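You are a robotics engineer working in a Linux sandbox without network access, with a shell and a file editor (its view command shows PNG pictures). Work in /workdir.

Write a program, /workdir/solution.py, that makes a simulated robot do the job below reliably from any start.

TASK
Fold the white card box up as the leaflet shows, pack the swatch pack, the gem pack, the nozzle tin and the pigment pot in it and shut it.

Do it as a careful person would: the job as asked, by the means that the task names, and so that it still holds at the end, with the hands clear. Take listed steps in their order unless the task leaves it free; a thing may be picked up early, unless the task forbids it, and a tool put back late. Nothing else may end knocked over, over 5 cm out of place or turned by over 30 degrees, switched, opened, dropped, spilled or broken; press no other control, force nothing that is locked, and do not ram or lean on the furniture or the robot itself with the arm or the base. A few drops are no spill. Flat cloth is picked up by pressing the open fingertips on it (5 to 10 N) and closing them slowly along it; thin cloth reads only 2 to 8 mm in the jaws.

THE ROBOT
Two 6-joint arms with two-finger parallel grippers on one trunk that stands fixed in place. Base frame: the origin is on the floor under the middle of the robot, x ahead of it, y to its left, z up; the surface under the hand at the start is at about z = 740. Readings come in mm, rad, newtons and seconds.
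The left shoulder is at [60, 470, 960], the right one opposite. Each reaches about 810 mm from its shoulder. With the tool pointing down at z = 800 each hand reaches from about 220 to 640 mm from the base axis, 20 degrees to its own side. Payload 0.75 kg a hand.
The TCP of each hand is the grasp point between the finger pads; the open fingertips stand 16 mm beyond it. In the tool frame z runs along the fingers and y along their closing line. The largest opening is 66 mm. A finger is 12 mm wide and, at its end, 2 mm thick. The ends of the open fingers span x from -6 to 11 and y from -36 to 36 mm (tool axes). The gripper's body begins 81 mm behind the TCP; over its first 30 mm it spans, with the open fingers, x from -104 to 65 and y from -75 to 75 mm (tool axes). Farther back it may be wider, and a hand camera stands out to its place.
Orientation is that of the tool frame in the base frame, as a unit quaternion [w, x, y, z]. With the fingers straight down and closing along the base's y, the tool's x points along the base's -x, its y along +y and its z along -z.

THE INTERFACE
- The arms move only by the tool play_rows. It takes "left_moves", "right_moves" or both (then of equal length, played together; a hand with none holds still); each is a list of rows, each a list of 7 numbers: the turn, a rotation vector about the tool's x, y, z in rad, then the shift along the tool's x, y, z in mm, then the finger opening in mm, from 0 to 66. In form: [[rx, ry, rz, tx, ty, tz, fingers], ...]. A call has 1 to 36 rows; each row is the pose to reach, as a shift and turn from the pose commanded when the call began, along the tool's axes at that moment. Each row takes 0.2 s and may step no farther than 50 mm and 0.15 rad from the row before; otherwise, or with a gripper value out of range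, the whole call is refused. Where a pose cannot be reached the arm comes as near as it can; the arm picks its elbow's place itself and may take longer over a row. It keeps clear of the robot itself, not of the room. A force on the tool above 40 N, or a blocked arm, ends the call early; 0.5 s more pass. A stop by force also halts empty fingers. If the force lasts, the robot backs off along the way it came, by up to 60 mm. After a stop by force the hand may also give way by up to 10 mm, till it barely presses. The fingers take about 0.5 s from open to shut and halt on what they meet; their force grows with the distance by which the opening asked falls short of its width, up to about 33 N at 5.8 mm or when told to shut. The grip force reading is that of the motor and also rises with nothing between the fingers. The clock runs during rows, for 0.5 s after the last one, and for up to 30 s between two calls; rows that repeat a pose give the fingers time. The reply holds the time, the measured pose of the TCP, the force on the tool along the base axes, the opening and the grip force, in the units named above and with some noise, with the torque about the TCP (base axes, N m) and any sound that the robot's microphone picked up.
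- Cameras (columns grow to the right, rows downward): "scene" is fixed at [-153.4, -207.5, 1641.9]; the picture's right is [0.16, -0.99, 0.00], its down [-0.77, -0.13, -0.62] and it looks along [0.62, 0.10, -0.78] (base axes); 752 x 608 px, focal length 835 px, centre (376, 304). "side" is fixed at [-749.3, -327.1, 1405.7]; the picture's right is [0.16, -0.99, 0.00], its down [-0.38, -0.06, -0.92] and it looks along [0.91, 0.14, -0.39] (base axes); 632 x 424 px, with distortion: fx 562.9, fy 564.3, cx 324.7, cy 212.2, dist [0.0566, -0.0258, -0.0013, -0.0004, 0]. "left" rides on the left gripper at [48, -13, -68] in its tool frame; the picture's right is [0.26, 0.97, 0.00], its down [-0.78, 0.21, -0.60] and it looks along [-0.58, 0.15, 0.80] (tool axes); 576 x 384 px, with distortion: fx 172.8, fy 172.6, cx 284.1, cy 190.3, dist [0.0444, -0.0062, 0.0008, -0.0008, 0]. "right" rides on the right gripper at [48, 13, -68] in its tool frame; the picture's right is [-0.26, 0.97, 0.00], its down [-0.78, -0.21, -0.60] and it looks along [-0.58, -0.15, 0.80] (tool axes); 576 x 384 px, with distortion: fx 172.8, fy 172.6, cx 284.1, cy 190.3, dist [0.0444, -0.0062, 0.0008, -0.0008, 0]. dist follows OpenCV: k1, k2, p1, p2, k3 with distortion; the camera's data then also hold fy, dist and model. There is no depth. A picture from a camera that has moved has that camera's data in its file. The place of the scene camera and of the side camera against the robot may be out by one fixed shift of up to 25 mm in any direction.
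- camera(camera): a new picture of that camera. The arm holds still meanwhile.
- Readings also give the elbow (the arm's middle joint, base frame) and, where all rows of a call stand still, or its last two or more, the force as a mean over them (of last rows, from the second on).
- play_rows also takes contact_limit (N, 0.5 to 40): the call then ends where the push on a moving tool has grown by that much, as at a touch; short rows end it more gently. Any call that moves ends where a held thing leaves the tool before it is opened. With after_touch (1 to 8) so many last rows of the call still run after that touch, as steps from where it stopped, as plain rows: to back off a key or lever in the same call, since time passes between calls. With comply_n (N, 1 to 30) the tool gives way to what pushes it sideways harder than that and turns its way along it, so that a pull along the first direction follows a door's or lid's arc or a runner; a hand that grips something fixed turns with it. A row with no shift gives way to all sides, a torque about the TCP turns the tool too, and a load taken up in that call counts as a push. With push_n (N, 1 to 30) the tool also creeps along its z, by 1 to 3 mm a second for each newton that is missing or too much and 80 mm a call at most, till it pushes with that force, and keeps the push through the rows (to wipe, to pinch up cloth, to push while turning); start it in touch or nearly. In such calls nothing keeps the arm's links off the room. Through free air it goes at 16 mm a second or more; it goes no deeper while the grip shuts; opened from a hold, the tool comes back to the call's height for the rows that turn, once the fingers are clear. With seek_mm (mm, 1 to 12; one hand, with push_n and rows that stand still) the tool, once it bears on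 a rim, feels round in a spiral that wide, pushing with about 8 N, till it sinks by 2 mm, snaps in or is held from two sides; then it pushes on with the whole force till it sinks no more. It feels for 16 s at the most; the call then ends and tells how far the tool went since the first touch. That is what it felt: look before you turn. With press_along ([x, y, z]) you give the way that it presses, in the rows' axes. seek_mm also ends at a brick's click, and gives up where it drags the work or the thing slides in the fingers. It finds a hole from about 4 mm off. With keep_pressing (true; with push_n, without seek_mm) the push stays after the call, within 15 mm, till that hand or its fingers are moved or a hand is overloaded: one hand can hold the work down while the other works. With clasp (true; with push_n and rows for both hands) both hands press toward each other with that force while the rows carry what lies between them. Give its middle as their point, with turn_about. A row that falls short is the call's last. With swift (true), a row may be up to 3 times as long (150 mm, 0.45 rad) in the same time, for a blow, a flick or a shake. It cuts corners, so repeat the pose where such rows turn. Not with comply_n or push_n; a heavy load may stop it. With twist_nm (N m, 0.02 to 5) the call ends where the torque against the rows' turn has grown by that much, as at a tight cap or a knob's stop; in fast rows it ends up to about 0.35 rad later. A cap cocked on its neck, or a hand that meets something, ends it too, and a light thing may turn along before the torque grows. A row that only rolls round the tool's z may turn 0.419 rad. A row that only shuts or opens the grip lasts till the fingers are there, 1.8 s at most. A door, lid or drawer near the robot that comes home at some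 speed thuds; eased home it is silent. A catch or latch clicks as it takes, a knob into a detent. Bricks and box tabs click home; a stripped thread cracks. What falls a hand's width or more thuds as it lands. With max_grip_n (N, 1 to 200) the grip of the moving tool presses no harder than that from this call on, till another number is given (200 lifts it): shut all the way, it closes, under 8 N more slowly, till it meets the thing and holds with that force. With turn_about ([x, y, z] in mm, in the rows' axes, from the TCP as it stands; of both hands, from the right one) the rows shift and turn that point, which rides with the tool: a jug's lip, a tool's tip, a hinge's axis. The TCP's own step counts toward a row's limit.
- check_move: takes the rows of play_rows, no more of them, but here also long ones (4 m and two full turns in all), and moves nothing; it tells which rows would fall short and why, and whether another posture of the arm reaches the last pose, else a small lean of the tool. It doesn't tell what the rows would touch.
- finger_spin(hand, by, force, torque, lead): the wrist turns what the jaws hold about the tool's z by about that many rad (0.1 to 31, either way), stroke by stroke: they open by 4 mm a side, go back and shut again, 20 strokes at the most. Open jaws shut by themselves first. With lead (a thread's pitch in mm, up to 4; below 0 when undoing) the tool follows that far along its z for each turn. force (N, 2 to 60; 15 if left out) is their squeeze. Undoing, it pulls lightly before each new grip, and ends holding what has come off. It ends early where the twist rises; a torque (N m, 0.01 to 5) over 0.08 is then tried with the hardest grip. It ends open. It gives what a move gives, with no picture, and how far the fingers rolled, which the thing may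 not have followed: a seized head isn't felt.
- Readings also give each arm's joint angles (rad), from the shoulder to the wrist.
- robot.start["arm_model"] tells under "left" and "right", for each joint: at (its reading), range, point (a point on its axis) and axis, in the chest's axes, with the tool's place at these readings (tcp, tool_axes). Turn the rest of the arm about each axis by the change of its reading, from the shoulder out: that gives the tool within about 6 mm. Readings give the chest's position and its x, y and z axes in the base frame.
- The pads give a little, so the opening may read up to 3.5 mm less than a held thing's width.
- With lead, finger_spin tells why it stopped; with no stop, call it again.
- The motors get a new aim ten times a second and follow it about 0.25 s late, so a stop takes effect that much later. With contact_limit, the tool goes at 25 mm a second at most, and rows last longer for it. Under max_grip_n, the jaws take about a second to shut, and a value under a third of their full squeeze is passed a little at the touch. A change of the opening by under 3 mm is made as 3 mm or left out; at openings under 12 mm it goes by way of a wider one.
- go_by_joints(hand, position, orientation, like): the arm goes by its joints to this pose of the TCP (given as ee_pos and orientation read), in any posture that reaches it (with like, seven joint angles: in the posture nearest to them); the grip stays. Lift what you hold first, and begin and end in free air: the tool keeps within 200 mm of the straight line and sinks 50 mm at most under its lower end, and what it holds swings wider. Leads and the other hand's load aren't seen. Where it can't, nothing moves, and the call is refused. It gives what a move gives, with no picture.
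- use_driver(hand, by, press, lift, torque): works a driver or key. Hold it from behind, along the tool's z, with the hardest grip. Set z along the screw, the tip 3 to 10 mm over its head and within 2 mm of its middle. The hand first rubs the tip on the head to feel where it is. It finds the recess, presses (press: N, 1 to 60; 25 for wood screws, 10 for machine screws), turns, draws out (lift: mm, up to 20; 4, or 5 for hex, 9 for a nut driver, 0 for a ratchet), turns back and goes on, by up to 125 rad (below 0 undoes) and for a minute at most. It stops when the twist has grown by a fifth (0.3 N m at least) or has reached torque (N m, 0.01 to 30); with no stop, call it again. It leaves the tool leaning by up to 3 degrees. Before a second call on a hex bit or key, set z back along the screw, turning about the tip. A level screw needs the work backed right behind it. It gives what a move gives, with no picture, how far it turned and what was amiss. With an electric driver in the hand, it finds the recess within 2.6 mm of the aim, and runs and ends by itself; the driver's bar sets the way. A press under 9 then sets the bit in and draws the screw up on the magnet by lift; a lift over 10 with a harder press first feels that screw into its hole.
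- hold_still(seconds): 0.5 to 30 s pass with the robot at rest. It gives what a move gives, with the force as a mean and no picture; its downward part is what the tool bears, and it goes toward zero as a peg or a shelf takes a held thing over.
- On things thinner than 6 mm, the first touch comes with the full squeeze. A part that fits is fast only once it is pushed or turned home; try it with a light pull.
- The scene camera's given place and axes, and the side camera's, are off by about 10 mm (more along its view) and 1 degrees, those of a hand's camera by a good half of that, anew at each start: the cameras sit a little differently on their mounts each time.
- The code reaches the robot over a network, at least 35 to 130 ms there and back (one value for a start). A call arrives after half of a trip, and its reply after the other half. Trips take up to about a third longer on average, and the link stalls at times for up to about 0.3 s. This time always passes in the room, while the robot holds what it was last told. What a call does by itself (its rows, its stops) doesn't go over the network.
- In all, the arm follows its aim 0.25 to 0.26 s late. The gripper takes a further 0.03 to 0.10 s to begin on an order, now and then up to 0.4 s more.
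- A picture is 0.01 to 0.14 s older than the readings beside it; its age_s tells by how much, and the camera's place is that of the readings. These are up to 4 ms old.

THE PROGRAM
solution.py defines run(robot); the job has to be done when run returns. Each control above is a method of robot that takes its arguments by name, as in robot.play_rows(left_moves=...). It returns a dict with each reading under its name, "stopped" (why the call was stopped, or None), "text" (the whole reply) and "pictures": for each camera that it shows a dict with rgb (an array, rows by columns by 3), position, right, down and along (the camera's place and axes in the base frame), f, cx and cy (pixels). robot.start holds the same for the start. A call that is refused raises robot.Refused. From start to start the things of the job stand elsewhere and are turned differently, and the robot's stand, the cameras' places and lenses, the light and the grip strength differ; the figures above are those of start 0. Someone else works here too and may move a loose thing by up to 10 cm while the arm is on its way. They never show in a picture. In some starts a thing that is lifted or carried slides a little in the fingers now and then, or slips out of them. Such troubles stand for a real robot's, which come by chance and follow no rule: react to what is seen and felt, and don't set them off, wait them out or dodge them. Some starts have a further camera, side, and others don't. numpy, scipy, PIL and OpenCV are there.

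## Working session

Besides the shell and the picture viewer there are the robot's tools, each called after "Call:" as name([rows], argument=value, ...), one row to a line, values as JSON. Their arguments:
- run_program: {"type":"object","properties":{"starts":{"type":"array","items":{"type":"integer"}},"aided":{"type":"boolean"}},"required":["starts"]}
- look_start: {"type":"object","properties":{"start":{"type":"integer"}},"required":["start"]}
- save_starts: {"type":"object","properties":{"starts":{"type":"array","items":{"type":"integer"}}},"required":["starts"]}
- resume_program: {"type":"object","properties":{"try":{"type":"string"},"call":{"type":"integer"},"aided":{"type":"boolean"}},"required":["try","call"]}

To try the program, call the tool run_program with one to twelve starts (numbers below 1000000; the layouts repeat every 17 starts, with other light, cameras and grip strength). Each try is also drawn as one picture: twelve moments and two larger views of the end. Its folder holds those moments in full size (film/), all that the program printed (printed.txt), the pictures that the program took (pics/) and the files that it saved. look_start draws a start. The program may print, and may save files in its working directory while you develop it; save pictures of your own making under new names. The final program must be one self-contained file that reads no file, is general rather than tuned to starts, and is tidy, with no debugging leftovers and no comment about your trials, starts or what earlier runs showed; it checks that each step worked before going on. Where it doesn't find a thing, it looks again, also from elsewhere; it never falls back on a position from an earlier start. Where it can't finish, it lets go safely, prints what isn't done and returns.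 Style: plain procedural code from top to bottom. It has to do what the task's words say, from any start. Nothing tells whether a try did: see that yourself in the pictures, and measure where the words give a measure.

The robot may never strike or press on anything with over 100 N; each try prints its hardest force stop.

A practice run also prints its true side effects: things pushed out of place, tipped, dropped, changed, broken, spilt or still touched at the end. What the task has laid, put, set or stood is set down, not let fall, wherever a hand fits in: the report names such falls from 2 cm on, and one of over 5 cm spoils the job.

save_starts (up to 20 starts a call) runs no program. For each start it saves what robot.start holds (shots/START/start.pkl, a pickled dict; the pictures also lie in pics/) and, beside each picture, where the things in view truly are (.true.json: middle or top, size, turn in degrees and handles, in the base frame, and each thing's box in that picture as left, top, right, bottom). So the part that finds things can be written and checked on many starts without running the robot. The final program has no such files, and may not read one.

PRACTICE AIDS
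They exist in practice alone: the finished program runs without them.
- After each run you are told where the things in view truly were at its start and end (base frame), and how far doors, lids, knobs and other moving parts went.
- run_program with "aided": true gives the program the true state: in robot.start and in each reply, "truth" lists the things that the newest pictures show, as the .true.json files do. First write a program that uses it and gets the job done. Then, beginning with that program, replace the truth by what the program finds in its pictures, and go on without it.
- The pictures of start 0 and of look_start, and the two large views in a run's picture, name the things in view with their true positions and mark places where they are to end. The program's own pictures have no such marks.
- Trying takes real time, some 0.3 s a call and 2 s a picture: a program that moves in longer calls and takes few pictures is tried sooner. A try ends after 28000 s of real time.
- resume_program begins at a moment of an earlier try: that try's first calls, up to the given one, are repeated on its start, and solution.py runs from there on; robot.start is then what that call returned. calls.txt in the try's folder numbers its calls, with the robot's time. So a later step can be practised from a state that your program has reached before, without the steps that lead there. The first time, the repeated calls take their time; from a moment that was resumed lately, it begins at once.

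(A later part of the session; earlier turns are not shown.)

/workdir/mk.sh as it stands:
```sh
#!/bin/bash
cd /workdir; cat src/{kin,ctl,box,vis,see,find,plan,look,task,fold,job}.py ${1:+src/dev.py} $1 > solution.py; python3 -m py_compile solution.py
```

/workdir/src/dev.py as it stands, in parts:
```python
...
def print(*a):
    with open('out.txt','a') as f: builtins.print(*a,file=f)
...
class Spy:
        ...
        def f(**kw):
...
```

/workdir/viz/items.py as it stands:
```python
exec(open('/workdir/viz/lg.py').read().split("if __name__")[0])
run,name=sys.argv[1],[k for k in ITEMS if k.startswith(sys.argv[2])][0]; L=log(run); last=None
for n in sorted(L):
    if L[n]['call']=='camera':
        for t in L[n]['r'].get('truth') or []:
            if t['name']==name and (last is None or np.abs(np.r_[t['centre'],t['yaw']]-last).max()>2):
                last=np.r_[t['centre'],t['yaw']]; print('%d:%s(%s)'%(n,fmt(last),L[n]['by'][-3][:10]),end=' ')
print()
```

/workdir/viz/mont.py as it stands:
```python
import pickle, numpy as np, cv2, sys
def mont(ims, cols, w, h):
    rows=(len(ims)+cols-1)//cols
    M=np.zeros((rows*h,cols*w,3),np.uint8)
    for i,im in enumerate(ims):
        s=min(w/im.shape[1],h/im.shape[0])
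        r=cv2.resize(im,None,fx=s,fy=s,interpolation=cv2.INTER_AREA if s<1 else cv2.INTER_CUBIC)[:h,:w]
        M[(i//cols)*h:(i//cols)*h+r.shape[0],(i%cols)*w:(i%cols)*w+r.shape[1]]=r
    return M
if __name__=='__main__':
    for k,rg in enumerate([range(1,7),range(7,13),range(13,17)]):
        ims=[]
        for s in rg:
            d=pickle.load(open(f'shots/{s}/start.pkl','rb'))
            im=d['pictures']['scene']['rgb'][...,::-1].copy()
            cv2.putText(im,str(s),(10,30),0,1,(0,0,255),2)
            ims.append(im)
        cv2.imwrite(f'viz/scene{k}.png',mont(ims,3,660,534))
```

```bash
cd /workdir && ./out.sh 092 0 | cut -c1-1300
```

```text
##### 092_start116
S2@31 [31] slide_leg  [31] carry_item gem pack hover r ['8,7:0'] to 332,-634,740 [48] carry_item nozzle tin hover l ['3,4'] to 548,278,740 !! the nozzle tin is not in the jaws -> 348,-117,80  [64] carry_item nozzle tin hover l ['3,5'] to 548,278,740 [84] carry_item pigment pot hover l ['3,6'] to 596,350,740 -> 402,7,86  [124] slide_leg -> 402,21,85 
 res 1.1,1.7,1.0,1.5,3.7,1.1,1.0,1.0,0.9,0.7,0.7,1.0,1.7,1.8,1.4,1.0,1.4,1.3,0.7 z740.6
S3@157 [157] nip_up S+ 3 ##178 !! row 4 (left hand): FORCE 40 N -> n2 405,20,85 S+=34 [188] nip_up S+ 2 -> n2 406,16,84 S+=67 [213] lay_over S+ 155 -> n2 410,14,84 S+=82 [231] nip_up S- 3 [231] slide_leg -> 404,6,80 -> n2 402,8,79 S-=60 [280] lay_over S- 155 -> n2 399,9,79 S-=79 [295] lay_over S- 160 -> n2 393,12,79 S-=84
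##### 092_start125
S3@147 [147] nip_up S+ 3 -> n2 396,4,87 S+=66 [178] lay_over S+ 155 -> n2 401,6,87 S+=81 [193] nip_up S- 3 [193] slide_leg  [193] carry_item swatch pack hover l ['-4,-1:-1'] to 500,470,741 -> 398,7,91  !! the jaws have lost the edge of the left side -> n2 406,7,91 S-=12 [252] nip_up S- 3 [252] slide_leg -> 393,6,92 -> n2 393,6,93 S-=73 [293] lay_over S- 155 -> n2 387,4,94 S-=80 [310] lay_over S- 160 -> n2 378,4,95 S-=82
S7@683 [683] carry_item swatch pack hover l ['-5,-0:0'] to 349,-25,744 -> 376,6,96 [702] carry_item gem pack [705] seek_item gem pack [705] overview hover l ['-2,2:4'] to 411,-22,744 -> 376,7,96  [736] carry_item nozzle tin hover l ['-4,-0'] to 405,39,744 -> 376,6,96  [755] carry_item pigment pot hover l ['-4,1'] to 340,38,744 !! the pigment pot is not in the jaws -> 376,6,96  [770] carry_item pigment pot hover l ['-4,0'] to 341,39,744 -> 376,6,96 
##### 092_start126
S7@672 [672] carry_item swatch pack hover l ['5,4:0'] to 371,-37,743 -> 405,-12,86 [693] carry_item gem pack hover l ['5,4:0'] to 435,-46,743 !! the gem pack is not in the jaws -> 406,-13,86  [709] carry_item gem pack !! no posture fits to carry the gem pack -> 406,-12,86  [719] carry_item gem pack hover l ['2,6:0'] to 476,470,740 [736] carry_item gem pack hover l ['5,4:0'] to 436,-47,743 -> 406,-12,86  [755] carry_item nozzle tin hover l ['6,1'] to 440,15,743 -> 407,-12,85  [776] carry_item pigment pot hover l ['7,2'] to 378,26,743 -> 407,-13,86 
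##### 092_start127
S3@99 [99] nip_up S+ 3 -> n2 405,5,93 S+=61 [130] lay_over S+ 155 -> n2 410,3,92 S+=79 [147] lay_over S+ 160 -> n2 417,1,92 S+=84 F+=0/-6 B+=0/-6 [165] nip_up S- 3 [165] slide_leg -> 403,-9,87 F+=0/-6 B+=0/-6 !! the jaws have lost the edge of the left side -> n2 405,-10,86 S-=7 F+=0/-6 B+=0/-6 [210] nip_up S- 3 -> n2 400,-12,86 S-=62 F+=0/-6 B+=0/-6 [241] lay_over S- 155 -> n2 399,-10,86 S-=80 F+=0/-6 B+=0/-6
##### 092_start128
##### 092_start129
S2@33 [33] slide_leg  [33] carry_item swatch pack hover l ['7,-1:-1'] to 572,230,740 [50] carry_item gem pack [52] seek_item gem pack [52] overview hover l ['6,4:0'] to 500,158,740 [81] carry_item pigment pot hover r ['6,0'] to 596,-202,740 -> 362,-96,25  [113] slide_leg  [113] carry_item gem pack hover l ['7,-1:0'] to 620,158,740 !! the box is not where it was -> n2 364,-99,24  [153] slide_leg -> n3 408,-31,69  [179] slide_leg -> 415,-26,83  [199] slide_leg -> 416,-25,86 
 res 0.8,1.1,1.3,1.1,2.1,1.8,1.2,1.0,1.3,1.2,1.3,0.7,1.0,1.2,0.6,1.2 z740.8
S3@243 [243] nip_up S+ 3 !! the jaws have lost the edge of the right side -> n2 408,-29,86 S+=7/4 [265] nip_up S+ 3 ##286 !! row 12 (right hand): FORCE 42 N -> n2 391,-29,86 S+=69 [294] lay_over S+ 155 -> n2 399,-26,86 S+=81 [310] lay_over S+ 160 -> n2 412,-25,85 S+=82 [328] nip_up S- 3 ##353 !! row 2 (right hand): FORCE 41 N -> n2 432,-29,83 S-=65 [361] lay_over S- 155 -> n2 428,-26,82 S-=80 [379] lay_over S- 160 -> n2 421,-24,82 S-=82
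S6@606 [606] nip_up W+ 3 -> n2 422,-21,83 W+=66 [636] lay_over W+ 162 -> n2 427,-18,83 W+=88 [652] nip_up W- 3 !! the jaws have lost the edge of the left lid wing -> n2 430,-20,84 fw=90 W-=3 [675] nip_up W- 3 -> n2 428,-19,84 W-=61/nan [705] lay_over W- 162 -> n2 426,-19,83 W-=90 [722] nip_up flap 3 -> n2 425,-19,83 flap=65 [752] raise_lid -> n2 424,-20,83 bw=23 [781] press_wall 
##### 092_start130
S2@32 [32] slide_leg  [32] carry_item swatch pack hover l ['4,-5:1'] to 380,326,740 ##46 !! row 1 (left hand): FORCE 40 N -> 371,-54,121  [54] carry_item gem pack hover l ['3,-4:0'] to 476,302,740 [69] carry_item nozzle tin hover l ['4,-4'] to 572,398,740 -> 392,-2,98  [109] slide_leg -> 391,4,93 
 res 1.2,0.7,2.0,1.8,1.3,0.9,1.8,1.5,1.0,0.5,1.7,0.8,1.2,2.1,1.9,1.7,0.9,0.8,0.5,1.4 z740.3
##### 092_start131
 [2] overview 
 res 0.1,0.7,1.0,1.9 z740.4 #28 right hand out of reach, approached as far as the arm can row 25 (row 25: the arm would meet the robot's body; short by 1.0 mm and 0.07 rad)
Looking again: right hand out of reach, approached as far as the arm can row 25 (row 25: the arm would meet the robot's body; short by 1.0 mm and 0.07 rad) [28] overview 
 res 0.8,0.9,0.6 z740.0
 res 1.1,0.6,0.7,0.7,0.4,0.8,0.5,0.8,0.6 z740.2
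 items swa 6,-7:0 gem 6,-8:-1 noz 8,-8 pig 11,-7 | leaflet 457,-429,740 walls 3
##### 092_start132
S3@79 [79] nip_up S+ 3 !! the jaws have lost the edge of the right side -> n2 400,7,94 S+=6 [102] nip_up S+ 3 -> n2 401,6,94 S+=62 [131] lay_over S+ 155 -> n2 408,3,94 S+=78 [147] lay_over S+ 160 -> n2 413,2,93 S+=84 [164] nip_up S- 3 [164] slide_leg -> 413,6,97  !! the jaws have lost the edge of the left side -> n2 412,9,99 S-=6 [204] nip_up S- 3 -> n2 409,9,100 S-=66 [234] lay_over S- 155 -> n2 407,7,100 S-=81
##### 092_start133
S3@138 [138] nip_up S+ 3 !! the box is not where it was -> n2 404,22,85 S+=17/0 [151] nip_up S+ 3 -> n2 404,19,84 S+=62 [180] lay_over S+ 155 -> n2 409,15,84 S+=80 [200] nip_up S- 3 [200] slide_leg -> 404,5,80 -> n2 401,6,80 S-=57 [253] lay_over S- 155 -> n3 397,8,80 S-=79 [270] lay_over S- 160 -> n2 393,13,80 S-=84
##### 092_start134
##### 092_start135
S2@32 [32] slide_leg  [32] carry_item gem pack hover l ['-3,-4:0'] to 548,302,740 [48] carry_item nozzle tin hover l ['-3,-4'] to 524,470,740 !! the nozzle tin is not in the jaws -> 432,-73,85  [64] carry_item nozzle tin hover l ['-3,-4'] to 548,446,740 -> 407,1,92 
 res 2.7,2.6,1.1,1.0,1.3,1.4,2.1,1.2,1.2,1.0,0.9,1.9,0.5,1.5,1.0,1.0,0.8,0.9,0.9 z739.7
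S7@701 [701] carry_item swatch pack hover l ['-1,-1:0'] to 371,-42,743 ##709 !! row 5 (left hand): the held thing left the tool -> 404,-17,88 [717] carry_item swatch pack hover l ['-1,-1:0'] to 371,-44,743 -> 404,-17,88  [738] carry_item gem pack hover l ['-3,-1:0'] to 435,-50,743 -> 405,-17,88  [760] carry_item nozzle tin hover l ['-2,-1'] to 438,10,743 -> 405,-17,88  [782] carry_item pigment pot hover l ['-1,-2'] to 374,19,743 -> 404,-18,88 
```

```bash
cd /workdir && for r in 131 133; do for i in swatch gem nozzle pigment; do echo -n "$r $i: "; python3 viz/items.py 092_start$r $i | cut -c1-400; done; done
```

```text
131 swatch: 4:359,-69,750,-8(g) 79:514,213,750,61(g) 171:637,118,750,-31(g) 774:361,-26,828,-93(carry_item) 782:359,-27,753,-93(g) 884:360,-23,753,-93(g) 
131 gem: 4:521,-199,750,-26(g) 94:613,-220,750,24(g) 792:423,-35,829,86(carry_item) 799:422,-35,753,86(g) 884:422,-31,753,86(g) 
131 nozzle: 4:476,36,750,62(g) 109:589,190,750,83(g) 811:427,28,824,-10(carry_item) 820:428,29,753,-10(g) 884:429,34,753,-10(g) 
131 pigment: 4:424,100,751,-35(g) 124:442,142,751,-75(press) 185:512,263,751,-58(press) 832:362,39,826,-14(carry_item) 841:365,40,754,-14(g) 884:364,45,754,-14(g) 
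133 swatch: 4:648,262,750,-148(g) 707:368,-3,822,83(carry_item) 717:368,-6,753,83(g) 822:368,0,753,83(g) 
133 gem: 4:554,-161,750,10(g) 54:318,-639,750,58(g) 729:433,-18,825,83(carry_item) 738:434,-17,753,83(g) 822:434,-12,753,83(g) 
133 nozzle: 4:471,156,750,85(g) 71:545,275,750,112(g) 748:440,45,823,117(carry_item) 756:439,46,753,118(g) 822:439,52,753,118(g) 
133 pigment: 4:513,97,751,121(g) 88:599,343,751,107(press) 767:380,59,829,-6(carry_item) 775:379,58,754,-5(g) 822:378,64,754,-5(g) 
```

```bash
cd /workdir && python3 viz/lg.py 092_start130 36 52 left | cut -c1-150; python3 viz/items.py 092_start130 swatch | cut -c1-300; echo; python3 viz/lg.py 092_start116 166 180 left | cut -c1-150; echo; python3 viz/lg.py 092_start129 272 288 right | cut -c1-150; echo; python3 viz/lg.py 092_start129 338 355 right | cut -c1-150
```

```text
36 swing<travel<hover_ove |l 221,-117,91 miss 0.0,0.6,1.2 F 6,2,1 w66.0/64 f0 
37 move<arrive<carry_item |l 222,-119,30 miss 0.9,-1.0,1.0 F -1,-1,2 w66.0/64 f0 
38 move<carry_item |l 223,-119,4 miss 2.3,-1.2,-0.7 F 1,-0,2 w66.0/64 f0 
39 set_grip<carry_item |l 223,-119,3 miss 2.3,-1.2,-1.6 F 2,1,4 w37.2/0 f8 
40 move<lift_off<carry_it |l 222,-119,10 miss 0.6,-1.0,-0.2 F -3,-1,-4 w37.2/0 f8 
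41 move<lift_off<carry_it |l 221,-119,45 miss 0.1,-1.1,0.4 F 1,0,-3 w37.2/0 f8 
42 swing<travel<carry_ite |l 322,-204,43 miss 0.1,-0.3,0.3 F -5,-2,-3 w37.2/0 f8 
43 move<arrive<carry_item |l 323,-205,29 miss 1.1,-1.2,0.5 F -1,-1,1 w37.2/0 f8 
44 settle<arrive<carry_it |l 322,-203,29 miss -0.0,0.8,0.4 F -1,-1,1 w37.2/0 f8 
45 move<carry_item |l 323,-204,4 miss 1.2,-0.2,3.1 F 3,2,12 w37.2/0 f8 
46 set_grip<carry_item |l 324,-203,2 miss 2.0,0.5,1.4 F 4,4,9 w48.3/49 f0 
47 set_grip<let_go<attemp |l 326,-202,3 miss 2.1,1.2,0.4 F 5,4,10 w56.4/58 f0 
48 move<lift_off<let_go<a |l 323,-206,13 miss -0.3,-2.6,4.7 F -1,-1,-3 w58.2/58 f0 
49 move<lift_off<let_go<a |l 322,-206,109 miss -1.7,-2.3,5.1 F 1,1,-3 w58.2/58 f0 
50 anchor<resync<travel<p |l 322,-206,110 miss -1.7,-2.1,5.6 F 1,1,1 w58.2/58 f0 
51 swing<travel<park<look |l 391,-162,333 miss 0.6,-1.6,-0.9 F 0,0,-2 w58.2/58 f0 
52 anchor<resync<travel<l |l 392,-161,334 miss 1.1,-1.2,-0.1 F -1,0,-3 w58.2/58 f0 
4:354,200,750,178(g) 54:375,331,750,-115(g) 638:375,-19,827,85(carry_item) 646:374,-19,753,85(g) 752:372,-14,753,86(g) 

166 lean<nip_up<work |l 57,106,2 miss -1.4,-1.3,1.7 F 2,2,22 w58.4/58 f0 
167 move<nip_up<work |l 57,106,2 miss -1.3,-3.8,1.3 F -4,-6,17 w57.1/0 f9 
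168 lean<nip_up<work |l 57,107,2 miss -1.3,-3.7,1.3 F -5,-5,17 w57.1/0 f9 
169 move<nip_up<work |l 57,106,4 miss -1.2,-3.8,1.2 F 2,0,17 w56.7/0 f9 
170 move<nip_up<work |l 57,100,23 miss -1.9,-2.5,1.3 F 2,5,19 w49.6/0 f10 
171 wait<nip_up<work<attem |l 57,100,23 miss -1.9,-2.6,1.3 F 2,3,18 w49.6/0 f10 
172 move<nip_up<work |l 57,116,4 miss -1.6,-0.6,1.6 F -2,-1,12 w65.3/66 f0 
173 move<nip_up<work |l 58,109,4 miss -1.0,0.9,1.7 F 2,4,10 w47.5/0 f8 
174 lean<nip_up<work |l 58,108,4 miss -1.0,0.7,1.6 F 4,5,20 w47.2/0 f10 
175 move<nip_up<work |l 57,100,22 miss -2.0,0.3,3.3 F 5,8,22 w45.4/0 f9 
176 wait<nip_up<work<attem |l 56,99,22 miss -2.2,0.2,3.3 F 4,6,22 w45.4/0 f10 
177 move<nip_up<work |l 56,116,4 miss -2.1,-0.2,1.5 F -2,-0,13 w65.5/66 f0 
178 move<nip_up<work |l 58,106,4 miss -0.6,2.2,1.6 F -0,-0,2 w42.0/0 f3 
179 set_grip<let_go<attemp |l 57,106,4 miss -0.9,-0.3,0.9 F 1,2,-1 w52.3/52 f0 
180 move<lift_off<let_go<a |l 52,101,21 miss -5.5,-5.1,11.0 F -3,-1,-3 w52.3/52 f0 

272 lean<nip_up<work |r -39,108,2 miss -0.0,0.0,1.4 F -4,3,21 w58.0/58 f0 
273 move<nip_up<work |r -39,108,2 miss -0.1,-2.4,1.2 F 4,-4,17 w57.8/0 f9 
274 lean<nip_up<work |r -39,108,2 miss -0.2,-2.2,1.1 F 3,-3,18 w57.5/0 f9 
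275 move<nip_up<work |r -39,108,4 miss -0.3,-2.6,1.3 F -6,3,20 w57.2/0 f10 
276 move<nip_up<work |r -39,102,22 miss 0.2,-0.5,0.4 F -4,6,19 w49.8/0 f10 
277 wait<nip_up<work<attem |r -39,102,22 miss 0.1,-0.5,0.6 F -3,4,19 w49.5/0 f9 
278 move<nip_up<work |r -38,116,3 miss 0.6,0.2,1.3 F 4,-1,8 w65.8/66 f0 
279 move<nip_up<work |r -40,109,3 miss -0.6,2.2,1.2 F -6,6,12 w49.0/0 f0 
280 lean<nip_up<work |r -40,108,3 miss -0.6,1.0,1.0 F -5,4,23 w46.5/0 f9 
281 move<nip_up<work |r -39,100,20 miss 0.2,0.9,2.4 F -8,8,22 w44.2/0 f10 
282 wait<nip_up<work<attem |r -39,100,21 miss 0.2,0.7,2.5 F -8,7,21 w44.2/0 f10 
283 move<nip_up<work |r -38,116,3 miss 0.8,-0.7,1.5 F 4,-2,12 w65.8/66 f0 
284 move<nip_up<work |r -40,107,3 miss -1.0,3.8,1.3 F -1,5,10 w46.2/0 f0 
285 lean<nip_up<work |r -41,101,3 miss -1.6,-2.5,1.1 F -2,1,19 w32.0/0 f4 
286 move<nip_up<work |r -44,89,5 miss -4.5,-5.0,-7.4 F -6,5,1 w3.0/0 f8 
287 set_grip<let_go<attemp |r -42,90,10 miss 2.0,0.8,4.1 F 3,-3,0 w13.2/13 f2 
288 move<lift_off<let_go<a |r -39,86,26 miss 4.8,-3.3,14.4 F 7,-6,-2 w13.2/13 f2 

338 move<nip_up<work |r -52,-112,4 miss 2.1,-1.4,2.2 F -1,3,18 w51.0/0 f8 
339 lean<nip_up<work |r -52,-113,4 miss 1.5,-2.4,2.3 F 2,-1,17 w48.0/0 f9 
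340 move<nip_up<work |r -53,-112,5 miss 0.9,-1.7,2.0 F 7,-8,18 w47.8/0 f10 
341 move<nip_up<work |r -54,-100,25 miss -0.1,-1.5,5.5 F -5,3,25 w47.8/0 f9 
342 wait<nip_up<work<attem |r -54,-100,25 miss 0.0,-1.6,5.5 F -1,1,27 w47.8/0 f8 
343 move<nip_up<work |r -54,-115,5 miss -0.1,1.2,1.7 F -6,6,11 w65.0/66 f1 
344 move<nip_up<work |r -52,-108,5 miss 1.7,-0.0,2.1 F 4,-5,11 w45.8/0 f9 
345 lean<nip_up<work |r -52,-108,5 miss 1.5,0.0,2.2 F 6,-8,14 w45.8/0 f10 
346 move<nip_up<work |r -52,-98,22 miss 2.2,-0.1,3.6 F -4,5,26 w44.8/0 f10 
347 wait<nip_up<work<attem |r -51,-98,22 miss 2.2,-0.4,3.6 F -3,3,27 w44.8/0 f10 
348 move<nip_up<work |r -53,-116,5 miss 0.6,0.4,2.0 F -2,4,8 w65.2/66 f0 
349 move<nip_up<work |r -53,-106,5 miss 0.9,-1.8,1.6 F 0,-2,11 w44.0/0 f1 
350 lean<nip_up<work |r -52,-102,5 miss 1.4,2.7,1.7 F 3,-3,17 w33.2/0 f4 
351 move<nip_up<work |r -51,-89,10 miss 2.3,4.2,-3.6 F -0,3,21 w14.0/0 f8 
352 wait<nip_up<work<attem |r -51,-88,9 miss 2.7,5.2,-4.5 F -2,3,21 w11.2/0 f9 
353 move<nip_up<work |r -51,-90,11 miss 3.2,26.5,8.2 F -0,-1,2 w16.5/66 f1 
354 set_grip<let_go<attemp |r -51,-92,15 miss -0.6,-2.1,3.9 F -2,3,1 w26.8/26 f0 
355 move<lift_off<let_go<a |r -49,-94,33 miss 1.7,-3.7,15.8 F 4,-3,-3 w27.0/26 f1 
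```

```bash
cd /workdir && cat > viz/bright.py <<'E'
import glob,re,cv2,numpy as np
rows={}
for d in sorted(glob.glob('/workdir/runs/0[6-9]*_start*')):
    N=int(d.split('start')[1])
    fs=sorted(glob.glob(d+'/pics/*.png'),key=lambda f:int(re.search(r'(\d+)_\w+.png',f)[1]))
    for h in ('left','right'):
        own=[f for f in fs if f.endswith(h+'.png')][1:4]
        if len(own)<3 or (N,h) in rows: continue
        ims=[cv2.imread(f)[...,::-1].astype(float) for f in own]
        a=np.concatenate([i.reshape(-1,3) for i in ims]); m=a.max(1)
        lit=a[(m>105)&(m<250)]
        if len(lit)<100: continue
        w=(lit[:,0]+1)/(lit[:,2]+1); pale=lit[w<=np.percentile(w,40)]
        fing=np.concatenate([i[330:380,:60].max(2).ravel() for i in ims])
        rows[N,h]=(len(lit),np.median(pale[:,1]),np.percentile(m,90),(m>=250).mean()*100,np.percentile(m,10))
X=np.array(list(rows.values())); print(len(X)); np.set_printoptions(precision=0,suppress=True)
for k,n in enumerate(('lit','pale g','p90','sat%','p10')): print(n,np.percentile(X[:,k],[0,2,10,25,50,75,90,98,100]))
K=list(rows); print([(K[i],int(X[i,1])) for i in np.argsort(X[:,1])[:6]],[(K[i],int(X[i,1]),int(X[i,3])) for i in np.argsort(-X[:,1])[:6]])
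E
python3 viz/bright.py; sed -n 1,200p src/plan.py
```

```text
150
lit [245923. 288137. 352856. 369107. 396379. 415189. 430829. 443714. 457338.]
pale g [156. 159. 170. 186. 199. 208. 218. 223. 226.]
p90 [171. 176. 190. 205. 218. 229. 250. 255. 255.]
sat% [ 0.  0.  0.  0.  0.  2. 10. 19. 28.]
p10 [18. 19. 23. 25. 28. 31. 34. 38. 40.]
[((132, 'right'), 156), ((125, 'left'), 157), ((15, 'left'), 158), ((112, 'left'), 159), ((102, 'left'), 160), ((135, 'right'), 160)] [((39, 'right'), 226, 11), ((123, 'right'), 226, 10), ((121, 'right'), 225, 2), ((13, 'right'), 223, 7), ((38, 'right'), 223, 14), ((8, 'right'), 223, 8)]

# ---------------------------------------------------------------- choosing postures that fit

BODY = np.array([[[-24, -76, -96], [26, 76, -71]], [[-138, -25, -133], [15, 25, -93]], [[20, -29, -88], [64, 29, -54]], [[-28, -28, -232], [28, 28, -96]]], float)
PARK = np.array([0.35, -0.35, 1.85, 0.0, 1.55, 0.35])
PLATFORM_X, PLATFORM_Z = 186.0, 862.0
BODY_DOTS = np.concatenate([block_dots(lo, hi) for lo, hi in BODY])
FINGER_DOTS = np.array([[x0 + (x1 - x0) * f, 2 + 26 * f, 16 - 70 * f] for x0, x1 in ((-1.4, -26), (8.5, 26)) for f in (0.25, 0.5, 0.75, 1)])


def carry(T, P):
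    """Points P of the frames T (..., 4, 4) in the base frame."""
    return P @ np.swapaxes(T[..., :3, :3], -1, -2) + T[..., None, :3, 3]


def hand_dots(T, width):
    fingers = FINGER_DOTS + np.multiply.outer(np.broadcast_to(width, T.shape[:-2]), [[0, 0.5, 0]])
    return np.concatenate([carry(T, BODY_DOTS), carry(T, fingers), carry(T, fingers * [1, -1, 1])], -2)


def gaps(T, width, dots):
    """For each tool pose, how near the points come to the hand's body and to its fingers."""
    if dots.size == 0 or T.size == 0:
        return np.full((2,) + T.shape[:-2], 99.0)
    x, y, z = np.moveaxis((dots - T[..., None, :3, 3]).astype(np.float32) @ T[..., :3, :3].astype(np.float32), -1, 0)
    y = np.abs(y)
    body = np.min([np.maximum(np.maximum(np.abs(x - (a[0] + b[0]) / 2) - (b[0] - a[0]) / 2, y - b[1]),
                              np.abs(z - (a[2] + b[2]) / 2) - (b[2] - a[2]) / 2).min(-1) for a, b in BODY.tolist()], 0)
    y, up = y - np.asarray(width, np.float32)[..., None] / 2, np.minimum(16 - z, 68)
    finger = np.max([z - 16, -72 - z, 0.08 * up - y, 0.93 * (y - 2 - 0.39 * up), 0.95 * (x - 8.5 - 0.26 * up), 0.95 * (-1.4 - 0.36 * up - x)], 0)
    return np.array([body, finger.min(-1)])


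def reach(h, T):
    """Joint angles for many tool poses, and for each how many mm it has to spare."""
    s = SIDE[h]
    w = T[..., :3, 3] - HAND * T[..., :3, 2] - shoulder(h)
    far = np.linalg.norm(w, axis=-1)
    e = np.arccos(np.clip((far ** 2 - UPPER ** 2 - FORE ** 2) / (2 * UPPER * FORE), -1, 1))
    a = np.arccos(w[..., 2] / far) - np.arctan2(FORE * np.sin(e), UPPER + FORE * np.cos(e))
    yaw = np.arctan2(w[..., 1], w[..., 0])
    F = Rot.from_euler('ZY', np.stack([yaw, a + e], -1).reshape(-1, 2)).as_matrix().reshape(w.shape + (3,))
    M = np.swapaxes(F, -1, -2) @ T[..., :3, :3]
    q = np.stack([s * yaw, a - BEND, e + BEND, s * np.arctan2(M[..., 1, 2], M[..., 0, 2]), np.arccos(np.clip(M[..., 2, 2], -1, 1)),
                  s * np.arctan2(M[..., 2, 1], -M[..., 2, 0])], -1) - S.arm[h].off
    room = np.min([597 - far, 200 * (Q_HI[1] - 0.01 - q[..., 1]), 150 * (q[..., 4] - 0.2),
                   150 * np.minimum(Q_HI - q, q - Q_LO)[..., 2:].min(-1)], 0)
    return q, room


def forearm_dots(h, T):
    """Points along the forearm, from the wrist back, for tool poses T."""
    wrist = T[..., :3, 3] - HAND * T[..., :3, 2]
    w = wrist - shoulder(h)
    half = np.linalg.norm(w, axis=-1, keepdims=True) / 2
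    elbow = shoulder(h) + w / 2 + unit(UP - unit(w) * unit(w)[..., 2:]) * np.sqrt(np.maximum(303 ** 2 - half ** 2, 0))
    return wrist[..., None, :] + (elbow - wrist)[..., None, :] * np.linspace(0, 0.6, 6)[:, None]


def arm_gaps(h, T, width, others, widths):
    """How much room is left between one arm at each of the poses T and the other arm at each of its poses."""
    own, far = hand_dots(T, width), forearm_dots(OTHER[h], others)
    hands = gaps(others[:, None], widths[:, None], own).min(0) - 10
    return np.min([hands, gaps(others[:, None], widths[:, None], forearm_dots(h, T))[0] - 58, gaps(T, width, far[:, None])[0] - 58], 0)


def room_dots(without=None):
    """Points on the things that no hand may touch."""
    return np.concatenate([S.leaflet] + [apply(T, ITEMS[name]) for name, T in S.items.items() if name != without])


def fixed_gap(P):
    """How far sets of points keep from the robot's platform and from the walls."""
    walls = -(P @ S.walls[:, :3].T + S.walls[:, 3]).max(-1, initial=-99)
    return np.minimum(np.maximum(P[..., 0] - PLATFORM_X, P[..., 2] - PLATFORM_Z), walls).min(-1)


def leaflet_gap(h, T):
    """How far the forearm keeps from the leaflet at tool poses T."""
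    return np.minimum(cKDTree(S.leaflet).query(forearm_dots(h, T), distance_upper_bound=200)[0].min(-1), 200) - 55


def leeway(h, T, width, dots, touched=None):
    """The least margins (reach, table, platform, things) of paths T (count, steps, 4, 4); the fingers may meet `touched`."""
    q, room = reach(h, T)
    margins = np.full((len(T), 4), -99.0)
    margins[:, 0] = room.min(1) - S.slack - 500 * (np.abs(np.diff(q, axis=1, prepend=q[:, :1])).max((1, 2)) > 2)
    ok = margins[:, 0] > 0
    if ok.any():
        P = hand_dots(T[ok], width[ok])
        margins[ok, 1] = P[..., :len(BODY_DOTS), 2].min((1, 2)) - S.B[2, 3] - 7
        margins[ok, 2] = np.minimum(fixed_gap(P), leaflet_gap(h, T[ok])).min(1) - S.slack
    ok = margins[:, :3].min(1) > 0
    margins[ok, 3] = 99
    for k in range(T.shape[1]):
        body, finger = gaps(T[ok, k], width[ok, k], dots[k] if isinstance(dots, list) else dots)
        margins[ok, 3] = np.min([margins[ok, 3], body - 4, 2 * finger], 0)
        if touched is not None:
            margins[ok, 3] = np.minimum(margins[ok, 3], gaps(T[ok, k], width[ok, k], touched[k])[0] - 2)
        ok &= margins[:, 3] > 0
    return margins


def strain(margins):
    """A cost that grows as margins run out."""
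    return np.where(margins > 0, np.exp(-np.maximum(margins, 0) / 10), 50 - margins).sum(-1)


def stance(tilt, lean, flip):
    """Fingers down and closing along x, then tilted along y and leaned toward +x (degrees)."""
    return ry(np.radians(lean)) @ rx(np.radians(tilt)) @ np.array([[0, flip, 0], [flip, 0, 0], [0, 0, -1.0]])


def on_tip(R, point, across=0.0, down=-UP):
    """The tool pose with the lower corner of a fingertip (`across` along the tool's y) at a point."""
    corner = TIP + [5 * np.clip(8 * (down @ R[:, 0]), -1, 1), across, 0]
    return pose(R, np.asarray(point, float) - R @ corner)


def option(h, poses, widths, cost=0.0, **more):
    return SimpleNamespace(hand=h, T=np.array(poses), width=np.broadcast_to(widths, len(poses)).astype(float), cost=cost, **more)


def ranked(options, dots, touched=None):
    """The options that fit, the roomiest first."""
    for h in SIDE:
        own = [o for o in options if o.hand == h]
        if own:
            margins = leeway(h, np.array([o.T for o in own]), np.array([o.width for o in own]), dots, touched)
            for o, m in zip(own, margins):
                o.margins, o.score = m, o.cost + strain(m)
    return sorted([o for o in options if o.score < 50], key=lambda o: o.score)


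def best(options, dots, what, check=bool):
    found = next(filter(check, ranked(options, dots)[:25]), None)
    if not found:
        raise Trouble('no posture fits to ' + what)
    return found


def holds(spots, widths, near=None):
    """Ways to press the fingertips down on spots of the box (its own frame)."""
    out = []
    for h in SIDE if len(spots) else ():
        home = apply(inv(S.B), shoulder(h)) - np.mean(spots, 0)
        for way in np.arctan2(home[1], home[0]) + np.radians([-75, -50, -25, 0, 25, 50, 75]):
            for tilt, flip in product((8, 18, 28, 38), (1, -1)):
                R = rz(way + np.pi / 2) @ stance(tilt, 0, flip)
                for T in [S.B @ on_tip(R, spot) for spot in spots]:
                    cost = tilt / 150 + (0 if near is None else np.linalg.norm((T[:3, 3] - near)[:2]) / 250)
                    out += [option(h, [shift(70 * UP) @ T, T], width, cost + 0.25 * k) for k, width in enumerate(widths)]
    return out


def best_pair(workers, holders, what, shy=0.0, stages=(-1,)):
    """The best way to work with one hand while the other holds, or is at any of these stages of its own way."""
    pick, least = None, 50
    for w in workers[:40]:
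        others = [o for o in holders if o.hand != w.hand and o.score + w.score < least][:600]
        if others:
            gap = np.min([arm_gaps(w.hand, w.T, w.width, np.array([o.T[k] for o in others]), np.array([o.width[k] for o in others])).min(1) for k in stages], 0)
            total = w.score + np.array([o.score for o in others]) + 1.5 * strain(gap[:, None]) + shy * np.exp(-gap / 20)
            if total.min() < least:
                pick, least = (w, others[total.argmin()]), total.min()
    if pick is None:
        raise Trouble('no two postures fit to ' + what)
    return pick


def viewpoints(dots, tilts, shapes=({},)):
    """Tool poses from which a hand's camera sees these points past its fingers, the best first."""
    target, options = dots.mean(0), []
    for h in SIDE:
        home, lens = np.arctan2(*(shoulder(h) - target)[1::-1]), S.lens[h]
        for (way, tilt), roll in product([(0, 0)] + list(product((-70, -25, 25, 70), tilts)), range(0, 360, 30)):
            R = rz(home + np.radians(way + 90)) @ stance(tilt, 0, 1) @ rz(np.radians(roll))
            for far in (220, 280, 350, 440):
                T = pose(R, target - R @ (MOUNT[h][:3, 3] + far * unit([-0.15, 0, 1])))
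                seen = np.nan_to_num(pixels(lens['open'], project(lens, T @ S.arm[h].mount, dots))).mean()
                options.append(option(h, [T], 66, 2.5 * (1 - seen) + far / 300 + tilt / 100))
    found = [o for o in ranked(options, np.concatenate([*map(raised_dots, shapes), room_dots()])) if min(o.margins[3] - 20, *o.margins[1:3]) > 20]
    for o in found:
        o.q, o.eye = reach(o.hand, o.T[0])[0], apply(o.T[0], MOUNT[o.hand][:3, 3])
    return found


def clearances(h, path, width):
    """The room along a joint path: from platform and walls, the leaflet, the other arm, the table, things, and of what is held."""
    T, other = np.array([fk(h, q + S.arm[h].off) for q in path]), OTHER[h]
    dots, P, widths = np.concatenate([raised_dots(), room_dots(S.held)]), hand_dots(T, width), np.full(len(T), width)
    room = [fixed_gap(P) + 10, np.minimum(gaps(T, widths, S.leaflet).min(0) - 25, leaflet_gap(h, T)),
            arm_gaps(h, T, widths, aimed(other)[None], np.array([S.arm[other].grip]))[0] + 10,
            P[..., 2].min(1) - S.B[2, 3] - 25, gaps(T, widths, dots).min(0)]
    if S.held:
        room.append(cKDTree(dots).query(carry(T @ S.in_hand, ITEMS[S.held]))[0].min(1))
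    return np.array(room)


def stopovers(h, q):
```

```bash
cd /workdir && ./mk.sh && wc -l solution.py && python3 - <<'E'
import ast,re
s=open('/workdir/solution.py').read(); t=ast.parse(s)
names=[]
for n in t.body:
    if isinstance(n,(ast.FunctionDef,ast.ClassDef)): names.append(n.name)
    elif isinstance(n,ast.Assign): names+=[x.id for tg in n.targets for x in ast.walk(tg) if isinstance(x,ast.Name)]
    elif isinstance(n,(ast.Import,ast.ImportFrom)): names+=[(a.asname or a.name) for a in n.names]
used={}
for x in ast.walk(t):
    if isinstance(x,ast.Name) and isinstance(x.ctx,ast.Load): used[x.id]=used.get(x.id,0)+1
print('unused:',[n for n in names if n not in used]); print('dups:',{n for n in names if names.count(n)>1})
import builtins
local={x.id for x in ast.walk(t) if isinstance(x,ast.Name) and isinstance(x.ctx,ast.Store)}|{a.arg for x in ast.walk(t) if isinstance(x,ast.arguments) for a in x.args+x.kwonlyargs+[y for y in (x.vararg,x.kwarg) if y]}|{x.name for x in ast.walk(t) if isinstance(x,(ast.FunctionDef,ast.ExceptHandler))}
print('undefined:',[n for n in used if n not in names and n not in local and not hasattr(builtins,n)])
E
grep -n "open(\|pickle\|truth\|print(\|#" solution.py | grep -v "^[0-9]*:# -----" ; head -30 solution.py; cp solution.py old/solution_093.py; rm -rf old/src15; cp -r src old/src15
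```

```text
2035 solution.py
unused: ['run']
dups: set()
undefined: []
1225:                print('While letting go:', trouble)
1493:        print('Trying again:', trouble)
1946:            print('Looking again:', trouble)
2031:            print('Stopped: %s. Not done: %s.' % (trouble, '; '.join(what for what, _ in STEPS[k:])))
2035:    print('The box is folded, packed and shut.')
import re
from contextlib import suppress
import cv2
import numpy as np
from itertools import product
from types import SimpleNamespace
from scipy.ndimage import map_coordinates
from scipy.sparse.csgraph import dijkstra
from scipy.spatial import cKDTree
from scipy.spatial.transform import Rotation as Rot

# ---------------------------------------------------------------- geometry and arm model

SIDE = {'left': -1.0, 'right': 1.0}
OTHER = {'left': 'right', 'right': 'left'}
Q_LO = np.array([-3.054, -1.815, 0.035, -3.054, -1.832, -3.054])
Q_HI = np.array([3.054, 1.221, 3.106, 3.054, 2.199, 3.054])
UPPER, BEND, FORE, HAND = 305.75, 0.1974, 299.85, 199.7
TIP = np.array([3.6, 0.0, 16.0])
UP = np.array([0.0, 0.0, 1.0])


def rx(a):
    c, s = np.cos(a), np.sin(a)
    return np.array([[1, 0, 0], [0, c, -s], [0, s, c]])


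def ry(a):
    c, s = np.cos(a), np.sin(a)
    return np.array([[c, 0, s], [0, 1, 0], [-s, 0, c]])
```

Call:
run_program(starts=[0])

```text
start 0: the program ran to its end; ended at 41 s after 43 calls; force stops 0; side effects: none; picture: runs/093_start0/film.png
truly, at the start (base frame, mm): white card box middle [376.0, -154.0, 741.0], turned 130.0 degrees; swatch pack middle [675.0, -155.0, 750.0], turned 0.0 degrees; white card box inside top [374.0, -155.0, 743.0], turned 130.0 degrees; gem pack middle [556.0, 192.0, 750.0], turned 32.0 degrees; nozzle tin middle [426.0, 114.0, 750.0], turned -16.0 degrees; pigment pot middle [614.0, 122.0, 751.0], turned 143.0 degrees; white card box right front ear middle [382.0, -2.0, 741.0], turned to -0.0 degrees (shut 90.0, open 0.0); white card box right side middle [303.0, -67.0, 741.0], turned to -0.0 degrees (shut 90.0, open 0.0); white card box right back ear middle [225.0, -133.0, 741.0], turned to 0.0 degrees (shut 90.0, open 0.0); white card box back wall middle [296.0, -220.0, 741.0], turned to -0.0 degrees (shut 90.0, open 0.0); white card box front wall middle [455.0, -88.0, 741.0], turned to -0.0 degrees (shut 90.0, open 0.0); white card box inner wall middle [501.0, -50.0, 741.0], turned to -0.0 degrees (shut 90.0, open 0.0); white card box wall top middle [478.0, -69.0, 741.0], turned to -0.0 degrees (shut 90.0, open 0.0); white card box left side middle [448.0, -241.0, 741.0], turned to -0.0 degrees (shut 90.0, open 0.0); white card box left back ear middle [369.0, -307.0, 741.0], turned to 0.0 degrees (shut 90.0, open 0.0); white card box left front ear middle [527.0, -176.0, 741.0], turned to -0.0 degrees (shut 90.0, open 0.0)
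truly, at the end (base frame, mm): white card box middle [376.0, -154.0, 741.0], turned 130.0 degrees; swatch pack middle [675.0, -155.0, 750.0], turned 0.0 degrees; white card box inside top [374.0, -155.0, 743.0], turned 130.0 degrees; gem pack middle [556.0, 192.0, 750.0], turned 32.0 degrees; nozzle tin middle [426.0, 114.0, 750.0], turned -16.0 degrees; pigment pot middle [614.0, 122.0, 751.0], turned 143.0 degrees; white card box left side middle [448.0, -241.0, 741.0], turned to -0.0 degrees (shut 90.0, open 0.0); white card box left front ear middle [527.0, -176.0, 741.0], turned to -0.0 degrees (shut 90.0, open 0.0); box leaflet middle [524.0, -459.0, 873.0], turned -154.0 degrees; white card box front wall middle [455.0, -88.0, 741.0], turned to -0.0 degrees (shut 90.0, open 0.0); white card box left back ear middle [369.0, -307.0, 741.0], turned to 0.0 degrees (shut 90.0, open 0.0); white card box wall top middle [478.0, -69.0, 741.0], turned to -0.0 degrees (shut 90.0, open 0.0); white card box inner wall middle [501.0, -50.0, 741.0], turned to -0.0 degrees (shut 90.0, open 0.0); white card box back wall middle [296.0, -220.0, 741.0], turned to -0.0 degrees (shut 90.0, open 0.0); white card box right side middle [303.0, -67.0, 741.0], turned to -0.0 degrees (shut 90.0, open 0.0); white card box right front ear middle [382.0, -2.0, 741.0], turned to -0.0 degrees (shut 90.0, open 0.0)
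truly, parts that move: white card box right front ear turns from 90 (shut) to 0 (open) degrees: -0 at the start, -0 to -0 on the way, -0 at the end; white card box right side turns from 90 (shut) to 0 (open) degrees: -0 at the start, -0 to -0 on the way, -0 at the end; white card box right back ear turns from 90 (shut) to 0 (open) degrees: 0 at the start, 0 to 0 on the way, 0 at the end; white card box back wall turns from 90 (shut) to 0 (open) degrees: -0 at the start, -0 to -0 on the way, -0 at the end; white card box front wall turns from 90 (shut) to 0 (open) degrees: -0 at the start, -0 to -0 on the way, -0 at the end; white card box inner wall turns from 90 (shut) to 0 (open) degrees: -0 at the start, -0 to -0 on the way, -0 at the end; white card box wall top turns from 90 (shut) to 0 (open) degrees: -0 at the start, -0 to -0 on the way, -0 at the end; white card box left side turns from 90 (shut) to 0 (open) degrees: -0 at the start, -0 to -0 on the way, -0 at the end
Looking again: the pictures of the left camera are dark
Looking again: the pictures of the left camera are dark
Looking again: the pictures of the left camera are dark
Stopped: the cameras do not show the flat box. Not done: find the box and the items; bring the box within reach; fold up the sides; fold in the ears; fold and lock the front wall; fold the wings, the flap and the lid; pack the four items; shut the box.
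```

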